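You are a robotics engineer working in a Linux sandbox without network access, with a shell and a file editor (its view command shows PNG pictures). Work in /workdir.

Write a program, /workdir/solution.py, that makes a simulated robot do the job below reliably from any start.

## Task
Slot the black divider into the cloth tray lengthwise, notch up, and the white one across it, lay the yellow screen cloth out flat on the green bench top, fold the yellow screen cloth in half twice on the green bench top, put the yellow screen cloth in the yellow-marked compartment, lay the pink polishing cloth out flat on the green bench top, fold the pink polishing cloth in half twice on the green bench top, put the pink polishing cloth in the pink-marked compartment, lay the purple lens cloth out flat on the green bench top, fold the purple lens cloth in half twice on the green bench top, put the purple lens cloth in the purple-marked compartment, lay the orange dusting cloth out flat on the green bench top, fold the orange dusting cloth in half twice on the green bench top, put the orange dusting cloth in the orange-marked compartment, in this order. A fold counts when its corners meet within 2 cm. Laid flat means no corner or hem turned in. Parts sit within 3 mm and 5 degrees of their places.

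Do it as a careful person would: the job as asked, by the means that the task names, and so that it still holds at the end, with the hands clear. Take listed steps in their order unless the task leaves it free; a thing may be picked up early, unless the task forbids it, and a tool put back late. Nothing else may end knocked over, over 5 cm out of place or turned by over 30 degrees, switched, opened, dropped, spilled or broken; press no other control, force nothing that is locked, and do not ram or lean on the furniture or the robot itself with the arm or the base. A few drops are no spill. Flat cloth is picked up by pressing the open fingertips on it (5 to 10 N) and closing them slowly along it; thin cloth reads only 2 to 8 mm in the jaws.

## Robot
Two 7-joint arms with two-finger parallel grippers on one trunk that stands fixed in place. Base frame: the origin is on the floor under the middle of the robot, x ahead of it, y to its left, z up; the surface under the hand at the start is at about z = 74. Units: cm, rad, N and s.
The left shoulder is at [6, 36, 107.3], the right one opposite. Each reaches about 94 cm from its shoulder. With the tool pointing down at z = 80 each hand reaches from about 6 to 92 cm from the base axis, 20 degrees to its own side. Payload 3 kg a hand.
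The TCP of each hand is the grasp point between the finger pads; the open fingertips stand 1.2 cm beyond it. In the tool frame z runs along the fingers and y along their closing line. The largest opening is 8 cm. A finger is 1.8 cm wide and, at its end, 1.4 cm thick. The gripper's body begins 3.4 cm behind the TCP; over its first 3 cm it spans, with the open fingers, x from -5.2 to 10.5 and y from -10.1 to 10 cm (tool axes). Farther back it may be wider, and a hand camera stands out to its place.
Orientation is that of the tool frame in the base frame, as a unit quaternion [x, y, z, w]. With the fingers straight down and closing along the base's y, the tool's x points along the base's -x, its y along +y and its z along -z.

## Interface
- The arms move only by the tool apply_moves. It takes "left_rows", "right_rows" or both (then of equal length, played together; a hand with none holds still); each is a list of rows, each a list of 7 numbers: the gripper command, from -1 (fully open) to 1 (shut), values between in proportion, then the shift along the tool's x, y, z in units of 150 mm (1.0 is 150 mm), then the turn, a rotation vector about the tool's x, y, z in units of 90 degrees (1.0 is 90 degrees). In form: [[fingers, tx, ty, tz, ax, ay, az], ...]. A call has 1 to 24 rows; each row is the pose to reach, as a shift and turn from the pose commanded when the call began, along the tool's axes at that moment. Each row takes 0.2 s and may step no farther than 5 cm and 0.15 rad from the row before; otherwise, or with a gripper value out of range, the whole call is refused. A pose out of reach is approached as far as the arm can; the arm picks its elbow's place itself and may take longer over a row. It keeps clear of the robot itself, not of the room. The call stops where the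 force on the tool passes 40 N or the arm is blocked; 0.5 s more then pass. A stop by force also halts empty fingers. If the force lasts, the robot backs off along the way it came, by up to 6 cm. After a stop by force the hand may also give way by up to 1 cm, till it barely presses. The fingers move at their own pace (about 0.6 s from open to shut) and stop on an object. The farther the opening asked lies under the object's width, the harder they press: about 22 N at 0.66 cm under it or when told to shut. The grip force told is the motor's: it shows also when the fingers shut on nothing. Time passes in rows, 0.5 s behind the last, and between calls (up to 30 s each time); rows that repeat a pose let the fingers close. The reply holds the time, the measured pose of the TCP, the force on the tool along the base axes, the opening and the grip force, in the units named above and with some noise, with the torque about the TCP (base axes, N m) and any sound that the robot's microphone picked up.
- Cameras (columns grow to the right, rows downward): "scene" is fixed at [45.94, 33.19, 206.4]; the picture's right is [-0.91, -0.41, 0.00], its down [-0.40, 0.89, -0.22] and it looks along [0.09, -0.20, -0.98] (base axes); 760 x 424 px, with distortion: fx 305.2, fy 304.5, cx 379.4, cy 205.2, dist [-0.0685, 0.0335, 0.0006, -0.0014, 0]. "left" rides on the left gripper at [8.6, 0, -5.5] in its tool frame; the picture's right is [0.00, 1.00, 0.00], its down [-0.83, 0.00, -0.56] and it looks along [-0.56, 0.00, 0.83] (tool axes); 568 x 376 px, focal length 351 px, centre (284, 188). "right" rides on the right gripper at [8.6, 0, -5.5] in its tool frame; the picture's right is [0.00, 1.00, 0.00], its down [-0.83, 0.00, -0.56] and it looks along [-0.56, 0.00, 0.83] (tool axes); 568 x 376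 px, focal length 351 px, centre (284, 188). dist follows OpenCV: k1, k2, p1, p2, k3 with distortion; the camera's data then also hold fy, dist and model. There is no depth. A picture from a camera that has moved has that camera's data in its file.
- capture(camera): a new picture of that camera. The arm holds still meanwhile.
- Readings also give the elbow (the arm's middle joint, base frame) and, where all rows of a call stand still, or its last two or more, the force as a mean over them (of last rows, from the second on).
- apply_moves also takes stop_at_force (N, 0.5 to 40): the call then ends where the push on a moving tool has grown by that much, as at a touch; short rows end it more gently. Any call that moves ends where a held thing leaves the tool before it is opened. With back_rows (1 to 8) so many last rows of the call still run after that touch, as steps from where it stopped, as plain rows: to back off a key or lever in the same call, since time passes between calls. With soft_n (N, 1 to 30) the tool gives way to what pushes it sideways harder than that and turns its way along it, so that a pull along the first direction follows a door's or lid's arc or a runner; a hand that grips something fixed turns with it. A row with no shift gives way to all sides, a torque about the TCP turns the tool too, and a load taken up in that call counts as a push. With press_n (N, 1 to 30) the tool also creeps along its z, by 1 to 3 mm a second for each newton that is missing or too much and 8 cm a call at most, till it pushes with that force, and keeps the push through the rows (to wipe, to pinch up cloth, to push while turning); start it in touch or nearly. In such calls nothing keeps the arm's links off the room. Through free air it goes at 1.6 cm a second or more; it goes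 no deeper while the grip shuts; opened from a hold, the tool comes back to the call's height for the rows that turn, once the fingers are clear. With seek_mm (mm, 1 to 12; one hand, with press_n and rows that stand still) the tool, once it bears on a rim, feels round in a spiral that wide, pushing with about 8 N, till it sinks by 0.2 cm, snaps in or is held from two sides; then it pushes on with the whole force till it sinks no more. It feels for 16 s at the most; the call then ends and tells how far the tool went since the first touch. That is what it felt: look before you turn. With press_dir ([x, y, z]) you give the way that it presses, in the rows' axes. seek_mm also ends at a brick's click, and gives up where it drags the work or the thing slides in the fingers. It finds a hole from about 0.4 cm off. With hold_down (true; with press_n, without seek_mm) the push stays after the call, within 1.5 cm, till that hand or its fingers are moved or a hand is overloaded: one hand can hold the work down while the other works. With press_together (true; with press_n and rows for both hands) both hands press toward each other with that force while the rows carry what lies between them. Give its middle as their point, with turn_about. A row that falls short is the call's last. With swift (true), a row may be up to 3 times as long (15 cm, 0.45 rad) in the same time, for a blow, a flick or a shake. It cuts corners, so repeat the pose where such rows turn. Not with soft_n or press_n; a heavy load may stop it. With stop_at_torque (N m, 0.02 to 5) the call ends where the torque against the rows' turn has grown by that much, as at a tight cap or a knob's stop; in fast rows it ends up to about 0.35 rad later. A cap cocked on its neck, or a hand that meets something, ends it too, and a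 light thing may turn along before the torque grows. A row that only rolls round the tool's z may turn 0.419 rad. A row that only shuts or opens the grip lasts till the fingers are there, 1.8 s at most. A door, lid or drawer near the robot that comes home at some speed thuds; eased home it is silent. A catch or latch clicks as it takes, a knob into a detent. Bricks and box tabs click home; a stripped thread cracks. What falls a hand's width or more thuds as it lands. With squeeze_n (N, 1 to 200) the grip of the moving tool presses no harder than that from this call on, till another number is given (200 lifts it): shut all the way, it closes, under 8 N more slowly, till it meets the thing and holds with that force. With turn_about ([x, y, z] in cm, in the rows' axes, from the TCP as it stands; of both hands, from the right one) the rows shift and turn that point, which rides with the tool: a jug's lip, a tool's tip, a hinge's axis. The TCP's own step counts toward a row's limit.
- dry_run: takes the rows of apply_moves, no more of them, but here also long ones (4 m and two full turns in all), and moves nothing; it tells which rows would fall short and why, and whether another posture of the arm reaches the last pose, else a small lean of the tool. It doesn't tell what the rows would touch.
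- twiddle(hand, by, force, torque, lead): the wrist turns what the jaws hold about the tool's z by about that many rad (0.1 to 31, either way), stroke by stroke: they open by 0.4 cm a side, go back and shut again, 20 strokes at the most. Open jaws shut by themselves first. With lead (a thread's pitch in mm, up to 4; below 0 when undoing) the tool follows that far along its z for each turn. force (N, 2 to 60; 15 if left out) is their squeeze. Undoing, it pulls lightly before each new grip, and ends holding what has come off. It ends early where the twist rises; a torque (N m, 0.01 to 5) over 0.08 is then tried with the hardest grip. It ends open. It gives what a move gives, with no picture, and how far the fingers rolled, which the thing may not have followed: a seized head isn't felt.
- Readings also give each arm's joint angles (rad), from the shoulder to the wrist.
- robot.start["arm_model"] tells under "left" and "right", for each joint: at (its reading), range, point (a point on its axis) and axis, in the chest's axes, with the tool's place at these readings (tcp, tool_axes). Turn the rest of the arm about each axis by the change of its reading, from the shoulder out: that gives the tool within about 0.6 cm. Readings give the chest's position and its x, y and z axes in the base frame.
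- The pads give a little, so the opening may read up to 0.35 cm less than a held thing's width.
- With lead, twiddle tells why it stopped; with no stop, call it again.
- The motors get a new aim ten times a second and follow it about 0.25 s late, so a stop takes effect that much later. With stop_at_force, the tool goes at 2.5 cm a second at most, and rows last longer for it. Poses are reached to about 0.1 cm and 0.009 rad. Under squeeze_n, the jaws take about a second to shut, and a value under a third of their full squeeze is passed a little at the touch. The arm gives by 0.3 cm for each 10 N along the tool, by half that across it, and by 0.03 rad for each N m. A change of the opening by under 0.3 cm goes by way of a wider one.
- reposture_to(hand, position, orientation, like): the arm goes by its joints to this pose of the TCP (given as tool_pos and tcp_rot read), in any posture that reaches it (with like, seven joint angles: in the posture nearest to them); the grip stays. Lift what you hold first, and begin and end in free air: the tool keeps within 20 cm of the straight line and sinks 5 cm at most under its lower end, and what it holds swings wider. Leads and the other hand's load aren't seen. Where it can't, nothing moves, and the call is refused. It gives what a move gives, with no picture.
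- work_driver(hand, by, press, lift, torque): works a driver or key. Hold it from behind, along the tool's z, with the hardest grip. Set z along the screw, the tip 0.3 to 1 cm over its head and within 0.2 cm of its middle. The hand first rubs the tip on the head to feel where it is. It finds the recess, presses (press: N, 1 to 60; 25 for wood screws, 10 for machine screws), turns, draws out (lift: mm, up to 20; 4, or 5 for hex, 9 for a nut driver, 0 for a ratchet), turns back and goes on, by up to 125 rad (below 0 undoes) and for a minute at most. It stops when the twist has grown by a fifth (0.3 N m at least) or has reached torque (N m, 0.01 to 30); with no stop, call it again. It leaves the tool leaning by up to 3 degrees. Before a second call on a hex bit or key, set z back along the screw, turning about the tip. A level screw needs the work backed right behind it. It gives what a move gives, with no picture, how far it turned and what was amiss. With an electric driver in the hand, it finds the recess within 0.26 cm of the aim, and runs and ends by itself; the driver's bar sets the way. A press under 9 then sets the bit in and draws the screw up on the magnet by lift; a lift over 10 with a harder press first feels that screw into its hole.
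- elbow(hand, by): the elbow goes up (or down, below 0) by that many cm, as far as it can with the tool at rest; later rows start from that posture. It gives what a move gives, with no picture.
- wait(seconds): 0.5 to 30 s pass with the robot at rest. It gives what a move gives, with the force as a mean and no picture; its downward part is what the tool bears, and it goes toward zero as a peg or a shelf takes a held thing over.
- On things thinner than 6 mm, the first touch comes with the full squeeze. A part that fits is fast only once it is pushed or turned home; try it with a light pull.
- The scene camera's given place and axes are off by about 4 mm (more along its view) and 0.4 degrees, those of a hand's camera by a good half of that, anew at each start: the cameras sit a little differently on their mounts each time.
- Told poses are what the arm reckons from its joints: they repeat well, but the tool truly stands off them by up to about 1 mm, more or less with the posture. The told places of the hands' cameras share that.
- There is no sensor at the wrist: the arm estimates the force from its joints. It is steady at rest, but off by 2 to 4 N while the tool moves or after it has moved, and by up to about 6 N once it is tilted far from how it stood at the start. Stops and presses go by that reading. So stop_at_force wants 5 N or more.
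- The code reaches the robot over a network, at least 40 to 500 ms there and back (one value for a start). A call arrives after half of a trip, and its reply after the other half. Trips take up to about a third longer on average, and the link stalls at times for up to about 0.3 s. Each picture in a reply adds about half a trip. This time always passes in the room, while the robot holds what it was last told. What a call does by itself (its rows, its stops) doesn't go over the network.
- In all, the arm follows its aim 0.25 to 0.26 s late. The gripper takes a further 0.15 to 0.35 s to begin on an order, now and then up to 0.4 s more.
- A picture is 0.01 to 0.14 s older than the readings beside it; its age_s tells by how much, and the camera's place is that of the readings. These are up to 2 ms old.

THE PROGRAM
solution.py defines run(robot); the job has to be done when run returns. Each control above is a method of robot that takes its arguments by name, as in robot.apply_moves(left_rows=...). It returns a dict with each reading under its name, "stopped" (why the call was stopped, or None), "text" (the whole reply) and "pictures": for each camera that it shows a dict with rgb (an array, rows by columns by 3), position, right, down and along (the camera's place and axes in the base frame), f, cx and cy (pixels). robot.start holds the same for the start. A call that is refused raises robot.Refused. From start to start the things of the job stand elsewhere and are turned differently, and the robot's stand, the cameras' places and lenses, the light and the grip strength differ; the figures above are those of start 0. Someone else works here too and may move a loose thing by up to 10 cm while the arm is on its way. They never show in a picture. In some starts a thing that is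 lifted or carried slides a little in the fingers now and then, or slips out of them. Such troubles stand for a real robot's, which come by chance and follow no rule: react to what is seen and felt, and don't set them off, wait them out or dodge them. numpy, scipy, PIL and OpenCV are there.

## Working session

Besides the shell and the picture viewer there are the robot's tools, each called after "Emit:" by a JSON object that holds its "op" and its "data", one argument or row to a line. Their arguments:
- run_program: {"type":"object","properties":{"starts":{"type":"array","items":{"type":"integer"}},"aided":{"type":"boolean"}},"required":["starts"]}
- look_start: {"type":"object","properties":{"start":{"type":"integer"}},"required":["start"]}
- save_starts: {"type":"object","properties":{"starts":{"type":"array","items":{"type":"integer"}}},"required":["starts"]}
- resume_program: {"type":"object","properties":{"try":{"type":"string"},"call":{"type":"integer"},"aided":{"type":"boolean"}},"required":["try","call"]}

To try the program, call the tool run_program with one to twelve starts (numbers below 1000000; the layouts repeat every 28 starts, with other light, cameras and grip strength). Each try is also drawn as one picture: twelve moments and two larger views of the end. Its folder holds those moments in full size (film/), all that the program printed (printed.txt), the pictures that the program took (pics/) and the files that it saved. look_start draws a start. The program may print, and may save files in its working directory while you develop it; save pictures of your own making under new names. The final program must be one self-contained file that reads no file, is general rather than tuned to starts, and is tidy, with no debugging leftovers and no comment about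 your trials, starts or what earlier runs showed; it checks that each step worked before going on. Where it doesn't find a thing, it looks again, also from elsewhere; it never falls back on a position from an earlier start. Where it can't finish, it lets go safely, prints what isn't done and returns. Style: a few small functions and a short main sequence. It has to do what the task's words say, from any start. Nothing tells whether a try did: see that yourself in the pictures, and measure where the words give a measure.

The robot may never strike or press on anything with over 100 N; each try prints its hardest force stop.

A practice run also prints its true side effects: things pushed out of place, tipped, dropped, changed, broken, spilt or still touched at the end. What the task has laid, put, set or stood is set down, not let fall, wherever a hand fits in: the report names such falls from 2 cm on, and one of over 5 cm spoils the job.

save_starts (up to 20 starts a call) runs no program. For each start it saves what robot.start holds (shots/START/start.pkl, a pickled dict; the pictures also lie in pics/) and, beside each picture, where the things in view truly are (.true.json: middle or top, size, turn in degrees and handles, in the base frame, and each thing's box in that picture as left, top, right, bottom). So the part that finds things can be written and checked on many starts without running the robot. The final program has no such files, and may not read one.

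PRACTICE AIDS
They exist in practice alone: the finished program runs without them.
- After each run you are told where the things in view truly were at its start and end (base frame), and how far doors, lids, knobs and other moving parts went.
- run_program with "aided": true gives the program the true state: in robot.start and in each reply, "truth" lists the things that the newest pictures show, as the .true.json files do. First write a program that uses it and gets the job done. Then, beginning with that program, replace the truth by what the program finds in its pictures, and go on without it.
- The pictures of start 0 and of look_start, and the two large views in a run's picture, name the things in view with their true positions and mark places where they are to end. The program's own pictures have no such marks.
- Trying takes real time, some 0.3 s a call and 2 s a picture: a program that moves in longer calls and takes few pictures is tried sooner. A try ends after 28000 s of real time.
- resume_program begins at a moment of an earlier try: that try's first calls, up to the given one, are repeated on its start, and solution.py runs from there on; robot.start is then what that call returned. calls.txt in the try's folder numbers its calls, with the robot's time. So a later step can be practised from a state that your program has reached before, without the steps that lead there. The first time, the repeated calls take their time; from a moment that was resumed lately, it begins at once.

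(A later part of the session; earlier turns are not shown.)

```bash
cd /workdir && sed -n 1,420p src/4_cloth.py
```

```text
# ----------------------------------------------------------- handling cloth

CLOTH_SIDE = 25.0
FOLDED_SIDE = 12.8
CLOTH_THICKNESS = 0.15
FINGER_THICKNESS = 1.4
SOFT_GRIP = 0.03
LEFTWARD = np.array([0.0, 1.0])
STRIP_ANGLE = -18


def facing(hand):
    """The yaw at which a hand faces the other one."""
    return -90 * SIDE[hand]


def pair(left, right, lean=3, gap=None, splay=0):
    """Waypoints at which two hands touch the bench; they face each other, but for a splay to the rear."""
    yaw = wrap(heading(right - left) + 135) - 135
    return {"left": pose(left, TOUCH_Z, yaw - splay, lean, 0, gap),
            "right": pose(right, TOUCH_Z, yaw + 180 + splay, lean, 0, gap)}


def abreast(middle, span, ahead=0, **stance):
    """Waypoints of two hands side by side, with their line square to a direction."""
    return pair(middle + span / 2 * towards(ahead + 90), middle - span / 2 * towards(ahead + 90), **stance)


def carry(rig, spots, onward, steps, **options):
    """Move hands in steps from their spots, each step as run, rise and, if need be, opening and outward roll."""
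    def waypoint(hand, run, rise, gap=None, roll=0):
        return pose(spots[hand][:2] + run * onward, spots[hand][2] + rise, *spots[hand][3:5], -SIDE[hand] * roll, gap)

    rig.move({hand: [waypoint(hand, *step) for step in steps] for hand in spots}, **options)


def pinch(rig, spots, height=0.6, press=0.17):
    """Feel down from a height till the open fingertips touch, press a little deeper and close them slowly.

    If a hand is rolled, its higher finger stays on the cloth while the other one scrapes along the bench.
    """
    def closing(spot, gap):
        roll = np.clip(np.radians(spot[5]) * (spot[6] + FINGER_THICKNESS) / (gap + FINGER_THICKNESS), -0.12, 0.12)
        slide = np.sign(roll) * (spot[6] - gap) / 2 - 1.2 * roll
        return pose(spot[:2] + slide * towards(spot[3] + 90), spot[2] + height - abs(roll) * gap / 2, *spot[3:5], np.degrees(roll), gap)

    above = {hand: closing(spot, spot[6]) for hand, spot in spots.items()}
    rig.move({hand: [spot + [*(-back * towards(spot[3])), rise, 0, 0, 0, 0] for back, rise in ((4, 12), (0, 4), (0, 1), (0, 0))]
              for hand, spot in above.items()})
    sunk = {hand: spot[2] - rig.feel_down(hand) + press for hand, spot in above.items()}
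    touch = [float(rig.place(h)[2]) for h in spots]  #dbg
    for ease in (0, 0.07, 0.14, 0.22):
        opening = max(rig.width(hand) for hand in spots)
        gaps = np.linspace(opening, SOFT_GRIP, int(opening / 0.37) + 2)
        with suppress(Mishap):
            rig.move({hand: [np.append(closing(spot, late)[:6] - [0, 0, sunk[hand] - ease, 0, 0, 0], gap)
                             for late, gap in zip([opening, *gaps], [*gaps, SOFT_GRIP])] for hand, spot in spots.items()}, hold=3)
            break
    log("   pinch", rig.state["t"], ease, touch, [(rig.state[h + "_force"][2], rig.width(h)) for h in spots])  #dbg


def corner_spot(hand, tip, inward, layers, bite, lean=0):
    """The waypoint with one finger on a corner of some layers and the other on the bench beyond its tip."""
    yaw = facing(hand) + wrap(heading(inward) + 90 - facing(hand), 180)
    roll = np.degrees(layers * CLOTH_THICKNESS / (bite + 1 + FINGER_THICKNESS)) * towards(yaw + 90) @ inward
    return pose(tip + (bite - 1) / 2 * inward, TOUCH_Z + layers * CLOTH_THICKNESS, yaw, lean, roll, bite + 1)


def scooping(hand, edge, inward, run, z, roll, gap):
    """The waypoint that has the tip of a hand's outer pad some way in from a cloth's edge, at height z."""
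    yaw = wrap(heading(inward) + 90 + 58 * SIDE[hand], 180) - 58 * SIDE[hand]
    offset, lift = turned([gap / 2, TOUCH_Z - BENCH_Z], roll)
    return pose(edge + (run + offset) * inward, z + lift, yaw, 0, roll * towards(yaw + 90) @ inward, gap)


def scoop(rig, edges, inward, steps):
    """Pin a cloth with one finger, turn up its edge like a page with the other and close them on it.

    Each step gives the outer pad's run and its rise over the height first felt, the roll and the opening.
    """
    def way(hand, *steps):
        return [scooping(hand, edges[hand], inward, run, floor[hand] + rise, *rest) for run, rise, *rest in steps]

    floor, (start, _, *stance) = dict.fromkeys(edges, BENCH_Z), steps[0]
    rig.move({hand: way(hand, *((start, rise, *stance) for rise in (8, 3, 1.2, 0.7))) for hand in edges})
    for hand in edges:
        floor[hand] += rig.feel_down(hand) - way(hand, (0, 0.05, *stance))[0][2]
    rig.move({hand: way(hand, *steps) for hand in edges}, pace=0.18, hold=2)
    log("   scoop", rig.state["t"], {h: (round(float(floor[h]), 2), rig.width(h)) for h in edges})  #dbg


def take_tips(rig, tip, inward):
    """Scoop up the four corners of a folded cloth with the right hand and lift it by them."""
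    def go(*steps):
        rig.move({"right": [scooping("right", tip, inward, run, BENCH_Z + rise, 0, SOFT_GRIP) for run, rise in steps]}, pace=1.5)

    scoop(rig, {"right": tip}, inward,
          TUNE("cs", [(-1.3, -0.1, 3.2, 6.6), (0, -0.1, 3.5, 5.3), (1.8, -0.1, 4.5, 3.5), (2.1, 1, -7, 3.2),
                      (2.6, 1.7, -4, 3), (3.8, 1.4, 8, 2.4), (5.4, 1.1, 8, SOFT_GRIP)]))
    shot(rig, "right", "tips")  #dbg
    go((5.5, 3.5))
    shot(rig, "right", "tips"); allc(rig, "up")  #dbg
    go((7, 9), (13, 19), (15, 24))
    check_grip(rig, "right")


def take_corners(rig, tips, inward, layers=1):
    """Scoop up corners of a far hem, each with the hand of its side; tells whether all are held."""
    roll, drag = TUNE("roll", 1.75) * layers, TUNE("drag", 1.4) * (layers - 1)  # the drag brings the hems of two layers level
    steps = [(-1.1, -0.1, roll, 3.6), (-0.3, -0.1, roll, 2.8)]
    steps += [(drag + run, *rest) for run, *rest in (
        (-0.3, -0.1, roll, 2.8), (0.4, -0.1, 1.25 * roll, 2.1), (0.85, 0.2 + layers * CLOTH_THICKNESS, -8, 1.7),
        (1.3, 0.8, -2, 1.7), (2.3, 0.8, 0, 1.2), (3.5, 1.2, 0, SOFT_GRIP))]
    for deeper in (0, 0.6):
        hems = {hand: tip + TUNE("inset", 0.9) * turned(inward, 90 * SIDE[hand]) + deeper * inward
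                for hand, tip in tips.items() if not rig.holds(hand)}
        if hems:
            scoop(rig, hems, inward, steps)
    grips(rig, tips)  #dbg
    return all(rig.holds(hand) for hand in tips)


def iron(rig, edges, dwell=1):
    """Pin a cloth with one finger and wipe it flat with the other, out to an edge.

    Each hand is given a point of the edge and the direction inward from there.
    """
    def way(hand, *steps):
        return [scooping(hand, *edges[hand], run, floor[hand] + rise, -np.degrees(slant / (gap + FINGER_THICKNESS)), gap)
                for run, rise, slant, gap in steps]

    floor = dict.fromkeys(edges, BENCH_Z)
    rig.move({hand: way(hand, (0, 12, 0, 0.3), (5, 5, 0, 0.3), (5, 1.6, 0, 0.3), (5, 1, 0, 0.3)) for hand in edges})
    for hand in edges:
        floor[hand] += rig.feel_down(hand) - TOUCH_Z - 0.08
    with suppress(Mishap):
        rig.move({hand: way(hand, (5, 0, 0, 0.3), (4.3, 0.1, 0.1, 1), (1.3, 0.1, 0.1, 3.8), (1.1, 0, 0, 3.8)) for hand in edges},
                 pace=0.2, hold=dwell)
    log("   iron", rig.state["t"], {h: (round(float(floor[h]), 2), rig.state[h + "_force"]) for h in edges}, rig.state["stopped"])  #dbg
    rig.move({hand: way(hand, (1.1, 1, 0, 3.8), (1.1, 4, 0, 3.8), (-3, 12, 0, 3.8)) for hand in edges})


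def pat(rig, hand, xy, yaw, shift=(0, 0)):
    """Press the shut fingertips on a cloth and draw its top layer along by a shift; returns the height felt."""
    rig.move({hand: [pose(xy, TOUCH_Z + 5, yaw, 0, 0, 0.2), pose(z=TOUCH_Z + 1.4)]}, pace=3, hold=1)
    z = rig.feel_down(hand)
    rig.move({hand: [pose(z=z - 0.08), pose(xy + shift), pose(), pose(z=z + 0.5)]}, pace=0.5)
    rig.move({hand: [pose(z=TOUCH_Z + 5)]})
    return z


def layers_missing(rig, box, index):
    """How many layers fewer the right hand feels at the very corner of a folded cloth than farther in."""
    tip, inward = corner_of(box, index)
    yaw = wrap(heading(inward) + 45 - 75, 90) + 75
    beyond = turned(np.sign(turned(inward, -yaw)) * (TUNE("lap", 1.6) - np.array([0.9, 1.5])), yaw)
    heights = [pat(rig, "right", tip + beyond + run * inward, yaw) for run in (4, 0)]
    log("   felt", np.array(heights) - TOUCH_Z); rel(rig, "felt", tip, turned(inward, -45))  #dbg
    return (heights[0] - heights[1]) / CLOTH_THICKNESS


def check_grip(rig, *hands):
    grips(rig, hands)  #dbg
    if not all(rig.holds(hand) for hand in hands):
        raise Mishap("the cloth is not in the fingers")


def depth_in(outline, xy):
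    """How far a point lies inside an outline; negative outside."""
    return cv2.pointPolygonTest(outline, (float(xy[0]), float(xy[1])), True)


def find_cloth(rig, site, colour):
    """Outline of a cloth, wherever on the bench it lies."""
    for hand, near in (("left", (11, 66)), ("left", (19, 60)), ("left", (0, 40)), ("right", (0, 5)), ("right", (25, 15))):
        if hand == "left":
            rig.move({hand: [view_pose(np.append(site.tray + near, BENCH_Z), 54, -10, -25)], "right": [resting("right")]})
            rig.raise_elbows()
        if colour in site.note_cloths(rig.look(hand) if hand == "left" else look_at(rig, hand, site.tray + near)):
            return site.cloths[colour]
    raise Mishap(f"the {colour} cloth was not found")


def pick_up(rig, site, colour):
    """Lift a cloth, however it lies, by a spot clear of other things; returns the hand that holds it."""
    outline, others = site.cloths[colour], [site.cloths[other] for other in site.cloths if other != colour]

    def drawback(hand, xy):
        crowding = sum(max(0, 6 + depth_in(other, xy)) for other in others) + 3 * max(0, 7 - site.room_at(xy))
        strain = max(0, abs(reach(hand, xy) - 54) - 22) + 2 * (hand == "right")
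        return norm(xy - site.work) + 5 * (2 * max(0, 3.5 - depth_in(outline, xy)) + crowding + strain)

    grid = middle_of(outline) + np.mgrid[-14:14:0.7, -14:14:0.7].reshape(2, -1).T
    hand, spot = min(((hand, xy) for xy in grid if depth_in(outline, xy) > 0 for hand in SIDE),
                     key=lambda choice: drawback(*choice))
    pinch(rig, {hand: pose(spot, TOUCH_Z, 0, 0, 0, 5.5)}, height=1.4)
    rig.move({hand: [pose(z=BENCH_Z + 10), pose(spot + 4 * unit(site.work - spot), BENCH_Z + 33)]}, pace=3.5)
    check_grip(rig, hand)
    return hand


def put_down(rig, hand, place):
    """Lower a hanging cloth into a heap on the bench."""
    rig.move({hand: [pose(place), pose(z=BENCH_Z + 5)]}, pace=4)
    rig.move({hand: [pose(gap=8), pose(), pose(), pose(z=BENCH_Z + 14), pose(place - [8, 0], BENCH_Z + 28)]})


# ------------------------------------------------- opening a cloth in the air

HANG_AXIS = np.array([50.0, 0.0])
HANG_Z = BENCH_Z + 51
VIEW_DISTANCE = 34
VIEW_TURNS = (-68, -23, 22, 67)


def approach_yaw(hand):
    return -102 * SIDE[hand]


def hanging_mask(picture, colour):
    """The hanging cloth, without things of its colour on the bench behind it."""
    mask = tint_mask(picture, colour, against_grey=True)
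    pixels = np.argwhere(mask)
    mask[tuple(pixels[unit(rays(picture, pixels[:, ::-1]))[:, 2] < -0.11].T)] = 0
    blobs = sorted(contours(mask), key=cv2.contourArea)
    if not blobs or cv2.contourArea(blobs[-1]) < 1500:
        raise Mishap("no cloth hangs from the hand")
    return cv2.drawContours(np.zeros_like(mask), blobs[-1:], 0, 1, -1)


def beside(picture, mask, points):
    """How far points show outside a mask: once with height counting much, once hardly."""
    pixels = project(picture, points).T[::-1]
    return np.array([map_coordinates(distance_transform_edt(mask == 0, sampling=(weight, 1)), pixels, order=0, cval=999)
                     for weight in (4, 0.15)]) * VIEW_DISTANCE / picture["f"]


def hanging_shape(rig, holder, colour):
    """Turn the cloth before the other hand's camera and carve its lower part out of space.

    Returns points measured from the grip, and the margin that the cloth's sway added to them.
    """
    viewer, grip = OTHER[holder], np.append(HANG_AXIS, HANG_Z)

    def misses(points, turn, level):
        view = view_pose(grip + [0, 0, level + 8], VIEW_DISTANCE, approach_yaw(viewer), 70)
        rig.move({holder: [pose(HANG_AXIS, HANG_Z, facing(holder) + turn, 0, 0)], viewer: [view]}, smooth=True, hold=1)
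        picture = rig.look(viewer)
        keep_view(rig, holder, picture, turn)  #dbg
        return beside(picture, hanging_mask(picture, colour), grip + turned(points, turn))

    plane = turned(np.mgrid[0:1, -15:15:0.3, -37:-3:0.3].reshape(3, -1).T, approach_yaw(viewer) - VIEW_TURNS[0])
    low = np.min(plane[:, 2] + 3 * misses(plane, VIEW_TURNS[0], -31)[0])
    space = np.mgrid[-13:13:0.3, -13:13:0.3, low - 7:low + 11:0.3].reshape(3, -1).T
    strict, loose = np.sort([misses(space, turn, low) for turn in VIEW_TURNS], axis=0).swapaxes(0, 1)
    miss = np.maximum(strict[-2], loose[-1])  # a tip seen edge-on may be missing from one view
    margin = miss[np.argmin(space[:, 2] + 3 * miss)] + 0.3
    if margin > 3:
        raise Mishap("the hanging cloth cannot be made out")
    return space[miss < margin], margin


def corner_hold(shape):
    """The lowest corner of a hanging shape and the side from which it is easiest to reach."""
    tip = shape[shape[:, 2].argmin()]
    tip = shape[(norm(shape - tip) < 1.8) & (shape[:, 2] < tip[2] + 1.3)].mean(axis=0)
    spot = np.append(tip[:2], shape[:, 2].min() + 1.4)
    around = (shape - spot)[shape[:, 2] < spot[2] + 6, :2]
    return spot, {side: np.max(around @ towards(side)) for side in range(0, 360, 10)}


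def hem_holds(shape, margin):
    """The two places where the hems rise from the lowest corner, each with the side it faces."""
    level = shape[:, 2].min() + 5
    cut = shape[np.abs(shape[:, 2] - level) < 0.2, :2]
    across = np.linalg.svd(cut - cut.mean(axis=0), full_matrices=False)[2][0]
    holds = []
    for out in (across, -across):
        extent = cut @ out
        end = cut[extent > extent.max() - 2].mean(axis=0)
        holds.append((np.append(end + (extent.max() - margin - 1.2 - end @ out) * out, level), heading(out)))
    return holds


def turn_for(holder, side):
    """How far the holder must turn to show a side of the cloth to the other hand."""
    return wrap(approach_yaw(OTHER[holder]) + 180 - side)


def take_hanging(rig, holder, spot, side):
    """Close the free hand, held level, on a spot of the hanging cloth."""
    taker, turn = OTHER[holder], turn_for(holder, side)
    xy, z = HANG_AXIS + turned(spot[:2], turn), HANG_Z + spot[2]
    yaw = approach_yaw(taker)
    back = pose(xy - 10 * towards(yaw), z - 1, yaw, 85, 0, 6)
    rig.move({holder: [pose(yaw=facing(holder) + turn)], taker: [back]}, smooth=True, hold=6)
    aim_error(rig, taker, np.append(xy, z), turn)  #dbg
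    rig.move({taker: [pose(xy - 4 * towards(yaw)), pose(xy, z), pose(), pose(gap=3), pose(gap=0)]}, pace=2, hold=3)
    grips(rig, [taker])  #dbg
    if not rig.holds(taker):
        rig.move({taker: [pose(gap=8), back]})
    return rig.holds(taker)


def level_hands(rig, holder, span, z, pitch):
    """Swing the two grips side by side."""
    taker = OTHER[holder]
    start = {hand: rig.measured(hand) for hand in SIDE}
    middle, apart = (rig.place(holder) + rig.place(taker)) / 2, rig.place(holder) - rig.place(taker)
    ways = {holder: [], taker: []}
    for share in (0.25, 0.5, 0.75, 1):
        half = unit(unit(apart) * (1 - share) + [0, SIDE[holder] * share, 0]) * (norm(apart) * (1 - share) + span * share) / 2
        for hand, sign in ((holder, 1), (taker, -1)):
            place = middle * (1 - share) + np.append(HANG_AXIS, z) * share + sign * half
            yaw = np.interp(share, [0, 0.6], [start[hand][3], facing(hand)])
            ways[hand].append(pose(place, place[2], yaw, start[hand][4] * (1 - share) + pitch * share, 0))
    rig.move(ways, pace=4.2)


def hand_over(rig, holder):
    taker = OTHER[holder]
    level_hands(rig, holder, min(norm(rig.place(holder) - rig.place(taker)) - 0.5, 13), HANG_Z - 9, 45)
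    check_grip(rig, taker)
    away = HANG_AXIS + [0, 24 * SIDE[holder]]
    rig.move({holder: [pose(gap=8), pose(), pose(), pose(away), pose(z=HANG_Z - 20, yaw=approach_yaw(holder), pitch=60)],
              taker: [pose(), pose(), pose(), pose(z=HANG_Z - 4), pose(HANG_AXIS, HANG_Z, facing(taker) - 30, 0)]})


def swing_round(rig, spots, onward, run, rise):
    """Bring the hands to a step from their spots, keeping the cloth between them stretched."""
    start = {hand: rig.measured(hand) for hand in SIDE}
    spans = [norm(both["left"][:2] - both["right"][:2]) for both in (start, spots)]
    ways = {hand: [] for hand in SIDE}
    for share in np.linspace(0, 1, 5)[1:]:
        now = {hand: start[hand] + share * (spot + [*(run * onward), rise, 0, 0, 0, 0] - start[hand])
               for hand, spot in spots.items()}
        middle = (now["left"][:2] + now["right"][:2]) / 2
        for hand, spot in now.items():
            ways[hand].append(pose(middle + np.interp(share, [0, 1], spans) / 2 * unit(spot[:2] - middle), *spot[2:6]))
    rig.move(ways, smooth=True, hold=3)
    check_grip(rig, *SIDE)


def lay_down(rig, place, span, ahead):
    """Draw a cloth that hangs between the hands backward onto the bench, and let go of it at a place."""
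    spots, onward = abreast(place, span, ahead), -towards(ahead)
    run = place[0] - 63
    swing_round(rig, spots, onward, run, 28)
    corners(rig, "hanging"); log("   F", rig.state["left_force"], rig.state["right_force"])  #dbg
    carry(rig, spots, onward, [(run, 24.5), (run + 4, 21), (-4, 2.8), (0, 0.6)], pace=2.5)
    carry(rig, spots, onward, [(gap / 2 - 0.5, 0.6, gap) for gap in (1, 2, 3, 4, 4, 4)] + [(2, 2, 4, 4), (2, 6, 4, 10)], pace=1.2)


def open_in_air(rig, site, colour):
    """Regrip till the cloth hangs by a corner, take a far hem too and lay it down with one fold left in it."""
    if pick_up(rig, site, colour) == "right":
        put_down(rig, "right", site.work + 6 * LEFTWARD)
        return
    rig.move({"left": [pose(), pose(HANG_AXIS, HANG_Z, facing("left") - 40)],
              "right": [pose((55, -42), 104, 100, 0), pose((55, -30), 104, approach_yaw("right"), 55)]})
    holder = "left"
    for _ in range(7):
        rig.raise_elbows()
        shape, margin = hanging_shape(rig, holder, colour)
        log("  hang", holder, "t", rig.state["t"], "low", shape[:, 2].min().round(1), "margin", margin)  #dbg
        if shape[:, 2].min() > -1.15 * CLOTH_SIDE:
            spot, bulk = corner_hold(shape)
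            side = min(bulk, key=lambda side: max(bulk[side], 2.5) + (turn_for(holder, side) / 75) ** 2)
            if take_hanging(rig, holder, spot, side):
                hand_over(rig, holder)
                holder = OTHER[holder]
        elif take_hanging(rig, holder, *min(hem_holds(shape, margin), key=lambda hold: abs(turn_for(holder, hold[1])))):
            span = norm(rig.place("left") - rig.place("right")) + 0.5
            level_hands(rig, holder, span, HANG_Z - 17, 15)
            return lay_down(rig, site.work + [-4.5, 2], span, 18 * SIDE[holder])
    raise Mishap("the cloth would not open")


# --------------------------------------------------- flattening and folding

def survey(rig, site, colour, place):
    """Outline of the cloth in the work area, seen from above a place."""
    rig.move({"left": [pose(z=BENCH_Z + 14, gap=8), view_pose(np.append(place, BENCH_Z), 45, -90, -28)],
              "right": [pose(rig.place("right")[:2] - 8 * LEFTWARD, BENCH_Z + 14, gap=8),
                        pose(site.work - [5, 34], BENCH_Z + 22, 45, 0, 0)]})
    rig.raise_elbows()
    picture = rig.look("left")
    outline = site.note_cloths(picture).get(colour)
    keep_survey(rig, picture, outline, site.work)  #dbg
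    if outline is None:
        raise Mishap(f"the {colour} cloth is not in the work area")
    return outline


def misshape(outline, width, length):
    """How far, at worst, an outline is from a full rectangle of a size."""
    box = see_rectangle(outline)
    sides = norm(box - np.roll(box, -1, axis=0))
    blunt = max(-depth_in(outline, corner) for corner in box)
    ragged = max(abs(depth_in(np.float32(box), xy)) for xy in outline)
    log("  shape", sides, "blunt %.2f ragged %.2f" % (blunt, ragged))  #dbg
    return max(blunt, ragged, *0.6 * np.abs(np.sort(sides) - [width, width, length, length]))


def far_hem(site, outline):
    """Left and right corner of a straight, square hem on the far side of an outline, or None."""
    found = []
    tips = see_corners(outline)
    for right, ahead, back in tips:
        for left, on, behind in tips:
            along = heading(left - right)
            bends = np.array([heading(ahead), heading(-behind), heading(back) - 90, heading(on) - 90]) - along
            awkward = max(0, abs(wrap(along - 95)) - 40) + 20 * max(0, reach("left", left) - 78, reach("right", right) - 78)
            awkward += 40 * (min(site.room_at(left + 2.4 * towards(along - 135)), site.room_at(right + 2.4 * towards(along - 45))) < 3.3)
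            found.append((abs(norm(left - right) - CLOTH_SIDE + 0.5) + np.abs(wrap(bends)).sum() / 12 + awkward / 4, left, right))
    flaw, left, right = min(found, key=lambda hem: hem[0], default=(np.inf,) * 3)
    log("  hem flaw", np.round(flaw, 1), left, right)  #dbg
    return (left, right) if flaw < 9 else None
```

```bash
cd /workdir && sed -n 420,600p src/4_cloth.py; cat src/5_main.py
```

```text
def lay_by_hem(rig, site, left, right):
    """Lift a cloth by both corners of its far hem, pull that hem taut and draw the cloth out flat."""
    middle, ahead = (left + right) / 2, heading(right - left) + 90
    inward = -towards(ahead)
    if not take_corners(rig, {"left": left, "right": right}, inward):
        spots = abreast(middle, norm(right - left) - 2, ahead)
        return carry(rig, spots, inward, [(3, 2), (1, 0.8), (0, 0.8, 3), (0, 0.8), (0, 0.8), (0, 5)], pace=1.2)
    span = norm(rig.place("left") - rig.place("right"))
    carry(rig, abreast(middle, span, ahead), inward, [(7, 7), (9, CLOTH_SIDE + 3)], pace=3)
    carry(rig, abreast(middle, CLOTH_SIDE + 1, ahead), inward, [(9, CLOTH_SIDE + 3)], pace=0.1, stop_at_force=5)
    log("   taut", span, norm(rig.place("left") - rig.place("right")), rig.state["left_force"], rig.state["right_force"], (rig.state["stopped"] or "")[:60])  #dbg
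    lay_down(rig, site.work - [CLOTH_SIDE / 2, 0], norm(rig.place("left") - rig.place("right")) - TUNE("ease", 0.9), 0)


def smooth_out(rig, site, colour, outline):
    """Wipe out the corners of a spread cloth, two opposite ones at a time; returns its new outline."""
    box = see_rectangle(outline)
    for left, right in ((0, 2), (3, 1)):
        iron(rig, {"left": corner_of(box, left), "right": corner_of(box, right)})
    return survey(rig, site, colour, site.work)


def lay_flat(rig, site, colour):
    """Spread a cloth out in the work area; returns its outline."""
    outline = find_cloth(rig, site, colour)
    for attempt in range(9):
        if cv2.contourArea(outline) > 0.87 * CLOTH_SIDE ** 2:
            outline = smooth_out(rig, site, colour, outline)
            if misshape(outline, CLOTH_SIDE, CLOTH_SIDE) < 0.8:
                return outline
        hem = far_hem(site, outline)
        if hem and cv2.contourArea(outline) > 0.4 * CLOTH_SIDE ** 2 and attempt % 6 < 5:
            lay_by_hem(rig, site, *hem)
        else:
            open_in_air(rig, site, colour)
        outline = survey(rig, site, colour, site.work)
    raise Mishap("the cloth does not lie flat")


def fold_first(rig, site, colour, outline):
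    """Lift the flat cloth by the middles of two hems and draw it down doubled; returns its new outline."""
    near_left, near_right, far_right, far_left = see_rectangle(outline)
    left, right = (near_left + far_left) / 2, (near_right + far_right) / 2
    spots = pair(left + 1.75 * unit(right - left), right + 1.75 * unit(left - right), gap=TUNE("g1", 4.8))
    onward = towards(STRIP_ANGLE + 90)
    pinch(rig, spots)
    carry(rig, spots, onward, [(0, 3)], pace=1.5)
    check_grip(rig, *SIDE)
    carry(rig, spots, onward, [(0, 14)], pace=2)
    ends = abreast(site.work + 3 * onward, CLOTH_SIDE - 3.3, STRIP_ANGLE + 90)
    swing_round(rig, ends, onward, -17, 14)
    corners(rig, "doubled")  #dbg
    carry(rig, ends, onward, [(-17, 11), (-15, 9.2), (-10, 7.5), (-5.5, 4.5), (-2, 2.2), (0, 1)], pace=2)
    wipe = [(2.5, 1.3), (3.3, 1), (4, 0.5), (4.1, 0.35), (4.1, 0.35), (4.1, 1.3), (4.1, 5)]
    carry(rig, ends, onward, [(gap / 2 - 0.5, 1, gap) for gap in (1, 2, 3, 4, 4)] + wipe, pace=1.2)
    NOW["tag"] = "f1"  #dbg
    outline = survey(rig, site, colour, site.work)
    if misshape(outline, CLOTH_SIDE / 2, CLOTH_SIDE) > TUNE("f1", 1.1):
        raise Mishap("the first fold is uneven")
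    return outline


def corner_of(box, index):
    """A corner of a box and the direction that halves its angle."""
    return box[index], unit(unit(box[index - 1] - box[index]) + unit(box[index - 3] - box[index]))


def turn_up(rig, box):
    """Leave the near corners of a doubled cloth a little raised, so that a finger can get under them later."""
    across = unit(box[0] - box[1])
    held = take_corners(rig, {"right": box[1]}, across, 2)
    rel(rig, "near pair", box[1], turned(across, -90)); shot(rig, "right", "near")  #dbg
    spot = scooping("right", box[1] + 0.9 * turned(across, -90), across, 2, BENCH_Z, 0, 0)
    carry(rig, {"right": spot}, across, [(0, 1.1), (0, 1.1, 2.5), (0, 1.1), (0, 1.1), (0, 6)], pace=1.2)
    rel(rig, "turned up", box[1], turned(across, -90)); shot(rig, "right", "near")  #dbg
    return held


def corner_near(rig, hand, colour, tip, inward):
    """Where a hand's camera now sees a corner that lies on the bench."""
    picture = rig.look(hand)
    cloth = on_level(picture, np.argwhere(cv2.morphologyEx(tint_mask(picture, colour), cv2.MORPH_OPEN, square(5)))[:, ::-1], BENCH_Z + 0.3)
    cloth = cloth[norm(cloth - tip) < 5]
    if not len(cloth):
        raise Mishap("the cloth has slid away")
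    return cloth[np.argmin(cloth @ inward)]


def turn_over(rig, colour, box):
    """Lift the far end of a doubled cloth by both corners and lay it onto the near end."""
    def arc(corners, *steps):
        end = corners + turned(np.array(TUNE("land", [[3.2, -0.9], [1.8, 0.9]])), heading(along))
        spots = [(pair(*(start + share * (end - start)), lean=22), rise) for share, rise in steps]
        rig.move({hand: [both[hand] + [0, 0, rise, 0, 0, 0, 0] for both, rise in spots] for hand in SIDE}, pace=2)
        return spots[-1][0]

    along, across = unit(box[2] + box[3] - box[0] - box[1]), unit(box[3] - box[2])
    rel(rig, "strip", box[2], along)  #dbg
    if take_corners(rig, {"right": box[2]}, -along, 2):
        rel(rig, "scooped", box[2], along); shot(rig, "right", "scoop")  #dbg
        rig.move({"right": [pose(box[2] - 1.7 * along + 0.8 * across, TOUCH_Z + 1.6, heading(across), 24, 0)]}, pace=1)
        pinch(rig, {"left": corner_spot("left", box[3] - 0.7 * across, turned(-along, 10), 1.6, 2.6, lean=5)}, 0.7, 0.12)
        shot(rig, "left", "scoop")  #dbg
    check_grip(rig, *SIDE)
    start = np.array([rig.place(hand)[:2] for hand in SIDE])
    arc(box[:2], (0.03, 2), (0.12, 5), (0.3, 7.5), (0.55, 8), (0.75, 6))
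    ends = np.array([corner_near(rig, hand, colour, *corner_of(box, index)) for index, hand in enumerate(SIDE)])
    log("   ends moved", turned(ends - box[:2], -heading(along)).round(1).tolist()); shot(rig, "right", "aim"); shot(rig, "left", "aim")  #dbg
    spots = arc(ends, (0.95, 2.3), (1, 1.1))
    grips(rig, SIDE); rel(rig, "land", box[1], along)  #dbg
    carry(rig, spots, -along, [(gap / 2 - 0.5, 1.1, gap) for gap in range(1, 6)] + [(2.5, 1.1), (6, 1.1), (6, 6)], pace=1.2)


def fold_second(rig, site, colour, outline):
    """Fold the doubled cloth end onto end and press the crease; returns its new outline."""
    box = see_rectangle(outline, STRIP_ANGLE)
    order(rig, box)  #dbg
    rig.move({"left": [pose(box[3] + 12 * LEFTWARD, BENCH_Z + 20, pitch=0)]})
    turn_up(rig, box)
    turn_over(rig, colour, box)
    NOW["tag"] = "f2"  #dbg
    place = (box[0] + box[1] + 2 * box.mean(axis=0)) / 4
    outline = survey(rig, site, colour, place)
    box = see_rectangle(outline, STRIP_ANGLE)
    along = unit(box[2] + box[3] - box[0] - box[1])
    misshape(outline, FOLDED_SIDE, FOLDED_SIDE); rel(rig, "laid", box[1], along)  #dbg
    rig.move({"left": [pose(place + 22 * LEFTWARD, BENCH_Z + 30, pitch=0)]})
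    for share in (0.25, 0.75):
        z = pat(rig, "right", box[2] + share * (box[3] - box[2]) - 1 * along, heading(along))
        rel(rig, f"pressed {z - TOUCH_Z:.2f}", box[1], along)  #dbg
    outline = survey(rig, site, colour, box.mean(axis=0))
    if misshape(outline, FOLDED_SIDE, FOLDED_SIDE) > TUNE("f2", 1.5):
        raise Mishap("the second fold is uneven")
    return outline


def stow(rig, site, colour, outline):
    """Lift the folded cloth by its four corners and draw it down into its compartment."""
    rel(rig, "before", middle_of(outline), towards(STRIP_ANGLE))  #dbg
    site.marks = find_marks(rig, "right", site.marks)
    place = site.marks[TUNE("to", colour)]
    take_tips(rig, *corner_of(see_rectangle(outline, STRIP_ANGLE), 1))
    film(rig, rig.place("right") - [0, 0, 9], -85, 40, 58)  #dbg
    yaw = wrap(tray_pose(site.marks)[1], 90) + 45
    onward = towards(yaw + 90)
    end = {"right": pose(place + 6.5 * onward, TOUCH_Z + 0.4, yaw, 0, 0)}
    carry(rig, end, onward, [(-21, 23)], smooth=True, hold=3)
    film(rig, np.append(place - 4 * onward, 82), -105, 30, 62); rel(rig, "hang", rig.place("right")[:2], onward)  #dbg
    carry(rig, end, onward, [(-21, 18), (-14, 17.5), (-9, 14), (-4, 8)], pace=2)
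    film(rig)  #dbg
    carry(rig, end, onward, [(-1, 3), (0, 1.1)], pace=2)
    film(rig); rel(rig, "drape", place, onward)  #dbg
    carry(rig, end, onward, [(0, 1.1, 1), (0.2, 1.1, 2.2), (0.2, 1.1), (0.2, 1.1), (0.2, 2.5), (0.5, 5)])
    film(rig); TUNE("film", 0) and rig.move({"left": [resting("left")]})  #dbg
    rig.move({"right": [view_pose(np.append(place, TRAY_FLOOR_Z), 38, 60, -30), pose(gap=8)]})
    picture = rig.look("right")
    outline = see_cloth(picture, colour, TRAY_FLOOR_Z + 0.8)
    NOW["tag"] = "in"; keep_survey(rig, picture, outline, place); rel(rig, "stowed", place, onward)  #dbg
    if outline is None or norm(middle_of(outline) - place) > 2.5 or misshape(outline, FOLDED_SIDE, FOLDED_SIDE) > 1.5:
        raise Mishap("the cloth does not lie folded in its compartment")


def set_down(rig, site):
    """Lower whatever cloth the hands hold onto the work area, open them and lift them clear."""
    keeper = max(SIDE, key=lambda hand: rig.holds(hand) * rig.place(hand)[2])
    if rig.holds(keeper) and rig.place(keeper)[2] > BENCH_Z + 5:
        free = OTHER[keeper]
        away = rig.place(free)[:2] - 10 * towards(rig.aim[free][3])
        rig.move({free: [pose(gap=8), pose(), pose(), pose(away, max(rig.place(free)[2], BENCH_Z + 22)), resting(free)]})
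        rig.move({keeper: [pose(z=max(rig.place(keeper)[2] - 15, BENCH_Z + 18), pitch=0, roll=0)]})
        put_down(rig, keeper, site.work + 6 * LEFTWARD)
    rig.move({hand: [pose(gap=4), pose(), pose(), pose(z=max(rig.place(hand)[2], BENCH_Z + 16)),
                     pose(rig.place(hand)[:2] + 10 * SIDE[hand] * LEFTWARD), resting(hand)] for hand in SIDE})


# ------------------------------------------------------------------ the job

def clear_work_area(rig, site):
    """The orange cloth comes last but lies in the way: heap it at the back of the bench."""
    for shade in DIVIDERS:
        site.stands[shade] = find_divider(rig, "right", shade, site.stand)
    find_cloth(rig, site, "orange")
    put_down(rig, pick_up(rig, site, "orange"), site.tray + [35, 65])


def do_cloth(rig, site, colour):
    NOW.update(col=colour, tag="lay")  #dbg
    outline = lay_flat(rig, site, colour)
    outline = fold_first(rig, site, colour, outline)
    outline = fold_second(rig, site, colour, outline)
    stow(rig, site, colour, outline)


def persist(step, rig, site, *what, tries=6):
    """Do a step, starting it afresh after each mishap."""
    for tries_left in reversed(range(TUNE("tries", tries))):
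        try:
            return step(rig, site, *what)
        except Mishap as mishap:
            log("MISHAP", rig.state["t"], what, mishap)  #dbg
            set_down(rig, site)
            if not tries_left:
                raise


def run(robot):
    rig = Rig(robot)
    steps = [(fit_divider, shade, "divider") for shade in DIVIDERS] + [(do_cloth, colour, "cloth") for colour in COLOURS]
    steps = steps[TUNE("first", 0):TUNE("steps", 6)]  #dbg
    try:
        site = Site(find_marks(rig, "right"))
        for hand in ("right", "left"):
            calibrate(rig, hand, site.tray)
        log("MOUNT", {h: m.round(3).tolist() for h, m in rig.mount.items()})  #dbg
        persist(clear_work_area, rig, site)
        while steps:
            persist(steps[0][0], rig, site, steps[0][1])
            log("DONE", steps[0][1], rig.state["t"])  #dbg
            steps.pop(0)
        rig.move({hand: [resting(hand)] for hand in SIDE})
    except Mishap as mishap:
        print(f"Stopped because {mishap}. Not done:", ", ".join(f"the {name} {kind}" for _, name, kind in steps))
```

```bash
cd /workdir && cat src/3_tray.py src/9_dbg.py; cat dev/r16.py; cat dev/v.sh dev/two.sh dev/build.sh
```

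```text
# ------------------------------------------------------- tray and dividers

# Length, direction in the tray and height of the notch's middle over the lower edge.
DIVIDERS = {"black": (34.2, 0, 2.7), "white": (32.2, 90, 0.7)}
DIVIDER_HEIGHT = 3.4
STAND_Z = BENCH_Z + 0.8
GRIP_HEIGHT = 2.2
GRIP_OFFSET = 2.2


def resting(hand):
    return pose((44, 38) if hand == "left" else (44, -60), 106, -60 * SIDE[hand], 0, 0, 8)


def look_at(rig, hand, xy, turn=0, distance=50):
    """Picture of a place on the bench, from as nearly above as the arm reaches."""
    xy = np.array(xy, float)
    pitch = np.interp(reach(hand, xy), [45, 85], [-25, 8])
    view = view_pose(np.append(xy, BENCH_Z), distance, bearing(hand, xy) + turn, pitch)
    rig.move({hand: [view], OTHER[hand]: [resting(OTHER[hand])]})
    rig.raise_elbows()
    return rig.look(hand)


def tray_pose(marks):
    """Middle of the tray and the direction of its long side."""
    corners = np.array(list(marks.values()))
    spokes = sorted(corners - corners.mean(axis=0), key=heading)
    sides = spokes[0] + spokes[1], spokes[1] + spokes[2]
    long_side, short_side = sorted(sides, key=norm, reverse=True)
    angle = heading(long_side)
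    return corners.mean(axis=0), angle + wrap(heading(short_side) - angle, 90) / 2


class Site:
    """Where things on the bench were last seen."""

    def __init__(self, marks):
        self.marks = marks
        self.stands = {}
        self.cloths = {}
        self.right_edge = self.tray[1] - 24

    @property
    def tray(self):
        return tray_pose(self.marks)[0]

    @property
    def stand(self):
        return np.mean([middle for middle, _ in self.stands.values()] or [self.tray + [24, 25]], axis=0)

    @property
    def work(self):
        """Middle of the free patch of bench beside the tray."""
        return np.array([48, max(self.tray[1] + 38, 0)])

    def note_cloths(self, picture):
        """Keep and return the outlines of the cloths that a picture shows on the bench."""
        seen = {colour: see_cloth(picture, colour) for colour in COLOURS}
        self.cloths = {colour: outline for colour, outline in seen.items()
                       if outline is not None and middle_of(outline)[1] > self.right_edge}
        return self.cloths

    def room_at(self, xy):
        """How far a place is from the walls and bars that a finger must not come down on."""
        run = np.linspace(-17, 17, 35)[:, None]
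        tray, angle = tray_pose(self.marks)
        walls = [(tray + offset * towards(side + 90), side) for side in (angle, angle + 90) for offset in (-17, 0, 17)]
        return min(norm(middle + run * towards(side) - xy).min() for middle, side in walls + list(self.stands.values()))


def find_marks(rig, hand, known=None):
    """All four marks of the tray. Once their pattern is known, seeing some of them is enough."""
    guess = tray_pose(known)[0] if known else (45, -30)
    places = [guess, (45, -42), (45, -18), (58, -30)]
    for attempt in range(8):
        seen = see_marks(look_at(rig, hand, places.pop(0), (0, 20, -20)[attempt % 3] - 20 * (hand == "left")))
        log("   marks", seen)  #dbg
        if len(seen) == len(COLOURS):
            return seen
        if known and seen:
            before, now = (np.array([marks[colour] for colour in seen]) for marks in (known, seen))
            angle = heading(now[-1] - now[0]) - heading(before[-1] - before[0])
            return {colour: now.mean(axis=0) + turned(xy - before.mean(axis=0), angle) for colour, xy in known.items()}
        places.insert(0 if seen else len(places), np.mean(list(seen.values()), axis=0) if seen else guess)
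    raise Mishap("the tray was not found")


def calibrate(rig, hand, tray):
    """Find how the hand's camera really sits, from the tray's marks seen from several sides."""
    pictures = [look_at(rig, hand, tray, turn, distance) for turn, distance in ((50, 52), (0, 42), (-50, 52))]
    sights = [(picture, COLOURS.index(colour), project(picture, np.array([[*xy, TRAY_FLOOR_Z]])))
              for picture in pictures for colour, xy in see_marks(picture).items()]

    def misfit(unknown):
        marks = np.column_stack([tray + unknown[6:].reshape(4, 2), [TRAY_FLOOR_Z] * 4])
        misses = [project(remounted(picture, unknown[:6]), marks[[mark]]) - pixel for picture, mark, pixel in sights]
        return np.append(misses, 1.5 * unknown[:6])

    rig.mount[hand] = rig.mount[hand] + least_squares(misfit, np.zeros(14)).x[:6]
    fit = least_squares(misfit, np.zeros(14)); log("calib", hand, len(sights), fit.x[:6], "rms", fit.fun[:-6].std().round(2), "tray", tray + fit.x[6:].reshape(4, 2).mean(0))  #dbg


def find_divider(rig, hand, shade, guess):
    """Middle and direction of a divider in its stand, with its notch the right way up."""
    length, _, notch_height = DIVIDERS[shade]
    for place in (guess, (68, -20), (68, 5), (55, -5)):
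        picture = look_at(rig, hand, place, -bearing(hand, np.array(place)) / 2)
        for closer in range(4):
            bars = [bar for bar in see_bars(picture, shade, STAND_Z + DIVIDER_HEIGHT) if bar[2] < length + 2]
            log("   bars", shade, bars)  #dbg
            if not bars:
                break
            middle, angle, seen = max(bars, key=lambda bar: bar[2])
            if closer and seen > length / 2 and norm(middle - place) < 3:
                notch = see_notch(picture, middle, angle, STAND_Z + notch_height)
                if notch is not None:
                    return notch, angle
            place = middle
            rig.move({hand: [view_pose(np.append(place, STAND_Z + 3), 33 + closer, wrap(angle + 90, 180), 2 * closer)]})
            picture = rig.look(hand)
    raise Mishap(f"the {shade} divider was not found")


def divider_grip(hand, middle, angle):
    """Where and at what yaw a hand holds a divider, clear of the notch."""
    facing = bearing(hand, middle) - 20 * SIDE[hand]
    yaw = facing + wrap(angle - facing, 180)
    return middle - GRIP_OFFSET * towards(yaw), yaw


def take_divider(rig, hand, middle, angle):
    xy, yaw = divider_grip(hand, middle, angle)
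    rig.move({hand: [pose(xy - 3 * unit(xy - SHOULDER[hand]), BENCH_Z + 14, yaw, 0, 0, 3), pose(xy, STAND_Z + 5.5)]})
    if not rig.move({hand: [pose(z=STAND_Z + GRIP_HEIGHT)]}, stop_at_force=8):
        rig.move({hand: [pose(gap=1), pose(gap=0)]}, hold=1)
    rig.move({hand: [pose(z=STAND_Z + GRIP_HEIGHT + 2), pose(z=TRAY_RIM_Z + 7)]}, pace=2)
    log("  took", rig.width(hand))  #dbg


def lower_divider(rig, hand, middle, angle, floor_z):
    """Lower a divider to a floor, jiggling and feeling it into the slots that it meets; tells whether it got there."""
    xy, yaw = divider_grip(hand, middle, angle)
    home = floor_z + GRIP_HEIGHT
    rig.move({hand: [pose(xy, home + 9, yaw, 0, 0), pose(z=home + 5)]}, pace=3.5)
    jiggle = [pose(xy + 0.25 * towards(yaw + 45 * step), home + 3.9 - 0.04 * step) for step in range(36)]
    rig.move({hand: [pose(z=home + 4)] + jiggle + [pose(xy), pose(z=home - 0.1)]}, pace=0.3, stop_at_force=8)
    thing(rig, hand, "down")  #dbg
    height = np.inf
    while home + 0.5 < rig.place(hand)[2] < height - 0.3:
        height = rig.place(hand)[2]
        rig.feel_in(hand)
        thing(rig, hand, "sought")  #dbg
    if rig.place(hand)[2] < home + 0.5:
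        return True
    rig.move({hand: [pose(z=home + 9)]}, pace=1)
    return False


def press_home(rig, hand):
    """Let go of a divider, press on its top edge and check its height."""
    top = TRAY_FLOOR_Z + DIVIDER_HEIGHT + TOUCH_Z - BENCH_Z
    rig.move({hand: [pose(gap=2), pose(), pose(z=top + 1.2), pose(), pose(gap=0)]}, pace=2)
    touched = rig.move({hand: [pose(z=top - 0.6)]}, pace=0.2, stop_at_force=7)
    height = rig.place(hand)[2] - top
    thing(rig, hand, f"pressed {touched} {height:.2f}")  #dbg
    rig.move({hand: [pose(z=top + 8), pose(gap=8)]})
    if not touched or abs(height) > 0.2:
        raise Mishap("a divider does not stand on the tray's floor")


def fit_divider(rig, site, shade):
    """Take a divider from its stand to its slots; if it will not go in, put it back."""
    middle, angle = site.stands[shade] = find_divider(rig, "right", shade, site.stand)
    hand = min(SIDE, key=lambda hand: max(reach(hand, middle), reach(hand, site.tray)))
    if hand == "left":
        middle, angle = find_divider(rig, hand, shade, middle)
    divider_error(rig, hand, shade, middle, angle)  #dbg
    take_divider(rig, hand, middle, angle)
    for _ in range(8):
        site.marks = find_marks(rig, hand, site.marks)
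        tray, tray_angle = tray_pose(site.marks)
        log("  tray", tray, tray_angle)  #dbg
        if not rig.holds(hand):
            raise Mishap(f"the {shade} divider is not in the fingers")
        if lower_divider(rig, hand, tray, tray_angle + DIVIDERS[shade][1], TRAY_FLOOR_Z):
            return press_home(rig, hand)
    if lower_divider(rig, hand, middle, angle, STAND_Z):
        rig.move({hand: [pose(gap=3), pose(), pose(), pose(z=BENCH_Z + 14)]})
    raise Mishap(f"the {shade} divider would not go in")


import pickle, traceback
np.set_printoptions(precision=2, suppress=True, linewidth=220, legacy='1.25')
NOW = dict(col='orange', shade='black', tag='', tune={}); REC = []; VIEWS = []
def log(*a):
    with open('log.txt', 'a') as f: print(*[round(float(x), 2) if isinstance(x, (float, np.floating)) else x for x in a], file=f)
def TUNE(k, v): return NOW['tune'].get(k, v)
def truth(rig, key, field='centre'):
    for t in rig.state.get('truth', []):
        if t['name'].startswith(key) and field in t: return t
def tc(rig): return truth(rig, NOW['col'], 'own_corners')
def trace(rig, tracks, options):
    s = rig.state
    miss = {h: float(norm(rig.place(h) - t[-1, :3])) for h, t in tracks.items()}
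    with open('trace.txt', 'a') as f:
        print(s['t'], *[f"{h[0]} {rig.measured(h)} F{np.array(s[h+'_force'])} q{np.array(s[h+'_joint angles'])}" for h in tracks], options, s['stopped'] or '', file=f)
    if not options and not s['stopped'] and (max(miss.values()) > 0.6): log('   !!', s['t'], miss, (s['stopped'] or '')[:100])
    for l in s['text'].split('\n'):
        if 'sound' in l.lower() or 'heard' in l.lower(): log('   SOUND', s['t'], l[:100])
def thing(rig, hand, tag):
    t = truth(rig, NOW['shade']); y = truth(rig, 'cloth tray')
    log('   ', tag, rig.state['t'], rig.place(hand), 'F', np.array(rig.state[hand + '_force']), t and (t['centre'], t.get('yaw'), t.get('tilt')), y and y['centre'][:2])
def divider_error(rig, hand, shade, middle, angle):
    NOW['shade'] = shade; t = truth(rig, shade)
    log('divider', shade, hand, middle, angle, t and turned(middle - t['centre'][:2], -t['yaw']))
def grips(rig, hands):
    t = tc(rig); out = []
    for h in hands:
        d = (np.array(t['own_corners']) - rig.place(h)) @ rig.axes(h) if t else np.zeros((1, 3))
        out += [rig.width(h), rig.state[h + '_grasp_force'], d[np.argmin(norm(d))].round(1)]
    log('   grips', *out)
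def corners(rig, tag):
    t = tc(rig)
    if t: log('   corners', tag, t['own_corners'])
def aim_error(rig, hand, p, turn):
    t = tc(rig)
    if t:
        c = np.array(t['own_corners']); log('   aim turn', round(turn), 'corner', ((c - p) @ rig.axes(hand))[np.argmin(norm(c - p))].round(1), 'drops', np.sort(HANG_Z - c[:, 2]))
def small(p): return dict(p, rgb=cv2.imencode('.png', p['rgb'])[1])
def keep_view(rig, holder, picture, turn):
    t = tc(rig)
    with open('views.pkl', 'ab') as f: pickle.dump(dict(pic=small(picture), turn=turn, holder=holder, col=NOW['col'], t=rig.state['t'], corners=t and t['own_corners']), f)
def spread_of(t):
    c = np.array(t['own_corners']); return np.sort(norm(c[:, None] - c)[np.triu_indices(4, 1)]).round(1)
def keep_survey(rig, picture, outline, work):
    t = tc(rig)
    with open('rec.pkl', 'ab') as f: pickle.dump(dict(pic=small(picture), truth=t, col=NOW['col'], tag=NOW['tag'], W=work, t=rig.state['t']), f)
    log(' survey', NOW['col'], NOW['tag'], 't', rig.state['t'], 'area', outline is not None and round(cv2.contourArea(outline)), t and (t['lies_open'], t['top_z']), t and spread_of(t))


N = [0]
def shot(rig, hand, name):
    p = rig.look(hand); N[0] += 1; im = p['rgb'][::-1, ::-1, ::-1][:280, 24:544] if not TUNE('zoom', 0) else cv2.resize(p['rgb'][::-1, ::-1, ::-1][:150, 144:424], (520, 280))
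    cv2.imwrite(f'x_{N[0]:02d}{hand[0]}{name}.png', cv2.resize(np.clip(im * (110 / im.mean()), 0, 255).astype(np.uint8), None, fx=.55, fy=.55, interpolation=cv2.INTER_AREA))
_run = run
def run(robot):
    try: _run(robot)
    except Exception: log(traceback.format_exc())

def rel(rig, tag, origin, along):
    t = tc(rig)
    if t: log('   rel', tag, turned(np.array(t['own_corners'])[NOW.get('order', [0, 1, 2, 3])] - [*origin, 74], -heading(along)).round(1).tolist(), spread_of(t)[-1])
def keep_close(rig, picture, near, inward):
    with open('close.pkl', 'ab') as f: pickle.dump(dict(pic=small(picture), truth=tc(rig), col=NOW['col'], order=NOW.get('order'), near=near, inward=inward, t=rig.state['t']), f)

def side_shot(rig, hand, target, yaw, pitch, dist):
    rig.move({hand: [view_pose(target, dist, yaw, pitch)]}); shot(rig, hand, 'side')

def film(rig, target=None, yaw=0, pitch=0, dist=48, hand='left'):
    if not TUNE('film', 0): return
    if target is not None: rig.move({hand: [view_pose(target, dist, yaw, pitch)]})
    N[0] += 1; im = rig.look(hand)['rgb'][::-1, ::-1, ::-1][110:266, 179:389]
    cv2.imwrite(f'x_{N[0]:02d}film.png', cv2.resize(np.clip(im * (110 / im.mean()), 0, 255).astype(np.uint8), None, fx=4/3, fy=4/3))

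def order(rig, box):
    t = tc(rig)
    if t:
        c = np.array(t['own_corners']); k = np.argsort(norm(c[:, :2] - box[2]))
        NOW['order'] = sorted(k[:2], key=lambda i: c[i, 2]) + sorted(k[2:], key=lambda i: -c[i, 2])

def allc(rig, tag):
    t = tc(rig)
    if t: log('   ', tag, rig.width('right'), ((np.array(t['own_corners'])[NOW.get('order', [0, 1, 2, 3])] - rig.place('right')) @ rig.axes('right')).round(1).tolist())
def run(robot):
  try:
    rig, site = setup(robot); colour = 'yellow'; NOW['tune'].update(V)
    outline = see_cloth(rig.look('left'), colour); NOW['tag'] = 'lay'
    if V.get('iron'): outline = smooth_out(rig, site, colour, outline); misshape(outline, 25, 25)
    if cv2.contourArea(outline) > 450:
        outline = fold_first(rig, site, colour, outline)
        if V.get('feel1'):
            rig.move({"left": [pose(site.work + 22 * LEFTWARD, BENCH_Z + 30, pitch=0)]})
            layers_missing(rig, see_rectangle(outline, STRIP_ANGLE), 1)
    outline = fold_second(rig, site, colour, outline)
    if V.get('laps'): rig.move({"left": [pose(site.work + 22 * LEFTWARD, BENCH_Z + 30, pitch=0)]})
    for lap in V.get('laps', []):
        NOW['tune']['lap'] = lap; layers_missing(rig, see_rectangle(outline, STRIP_ANGLE), 1)
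    stow(rig, site, colour, outline)
  except Exception: log(traceback.format_exc()[-300:])
#!/bin/bash
# dev/v.sh setupNN rN "dict(...)"
cd /workdir; (cat dev/$1.py dev/$2.py; echo "V = $3") > dev/m2.py; bash dev/build.sh dev/m2.py
#!/bin/bash
# newest resume: log, surveys in one row, shots under them
cd /workdir; python3 - <<'P'
import sys,glob,os,cv2,numpy as np
d=sorted(glob.glob('runs/*'))[-1]; rows=[]
print(''.join(l[:170].rstrip()+'\n' for l in open(d+'/log.txt') if 'elbow' not in l and 'marks' not in l),end='')
if os.path.exists(d+'/rec.pkl'): os.system(f'python3 dev/showrec.py 9 0.17 all {d}'); im=cv2.imread('view/a.png'); rows.append(im[:,im.any(axis=(0,2))])
ims=[cv2.imread(f) for f in sorted(glob.glob(d+'/x_*.png'))]
for k in range(0,len(ims),6):
    h=max(i.shape[0] for i in ims[k:k+6]); rows.append(np.hstack([cv2.copyMakeBorder(i,0,h-i.shape[0],0,0,0) for i in ims[k:k+6]]))
w=max(i.shape[1] for i in rows); cv2.imwrite('view/a.png',np.vstack([cv2.copyMakeBorder(i,0,0,0,w-i.shape[1],0) for i in rows]))
P
date
#!/bin/bash
cd /workdir; cat src/[1-8]*.py src/9_dbg.py $1 > solution.py; python3 -m py_compile solution.py && wc -l solution.py
```

```bash
cd /workdir && bash dev/v.sh setup32 r16 "dict(f1=2,f2=3)"
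```

```text
1295 solution.py
```

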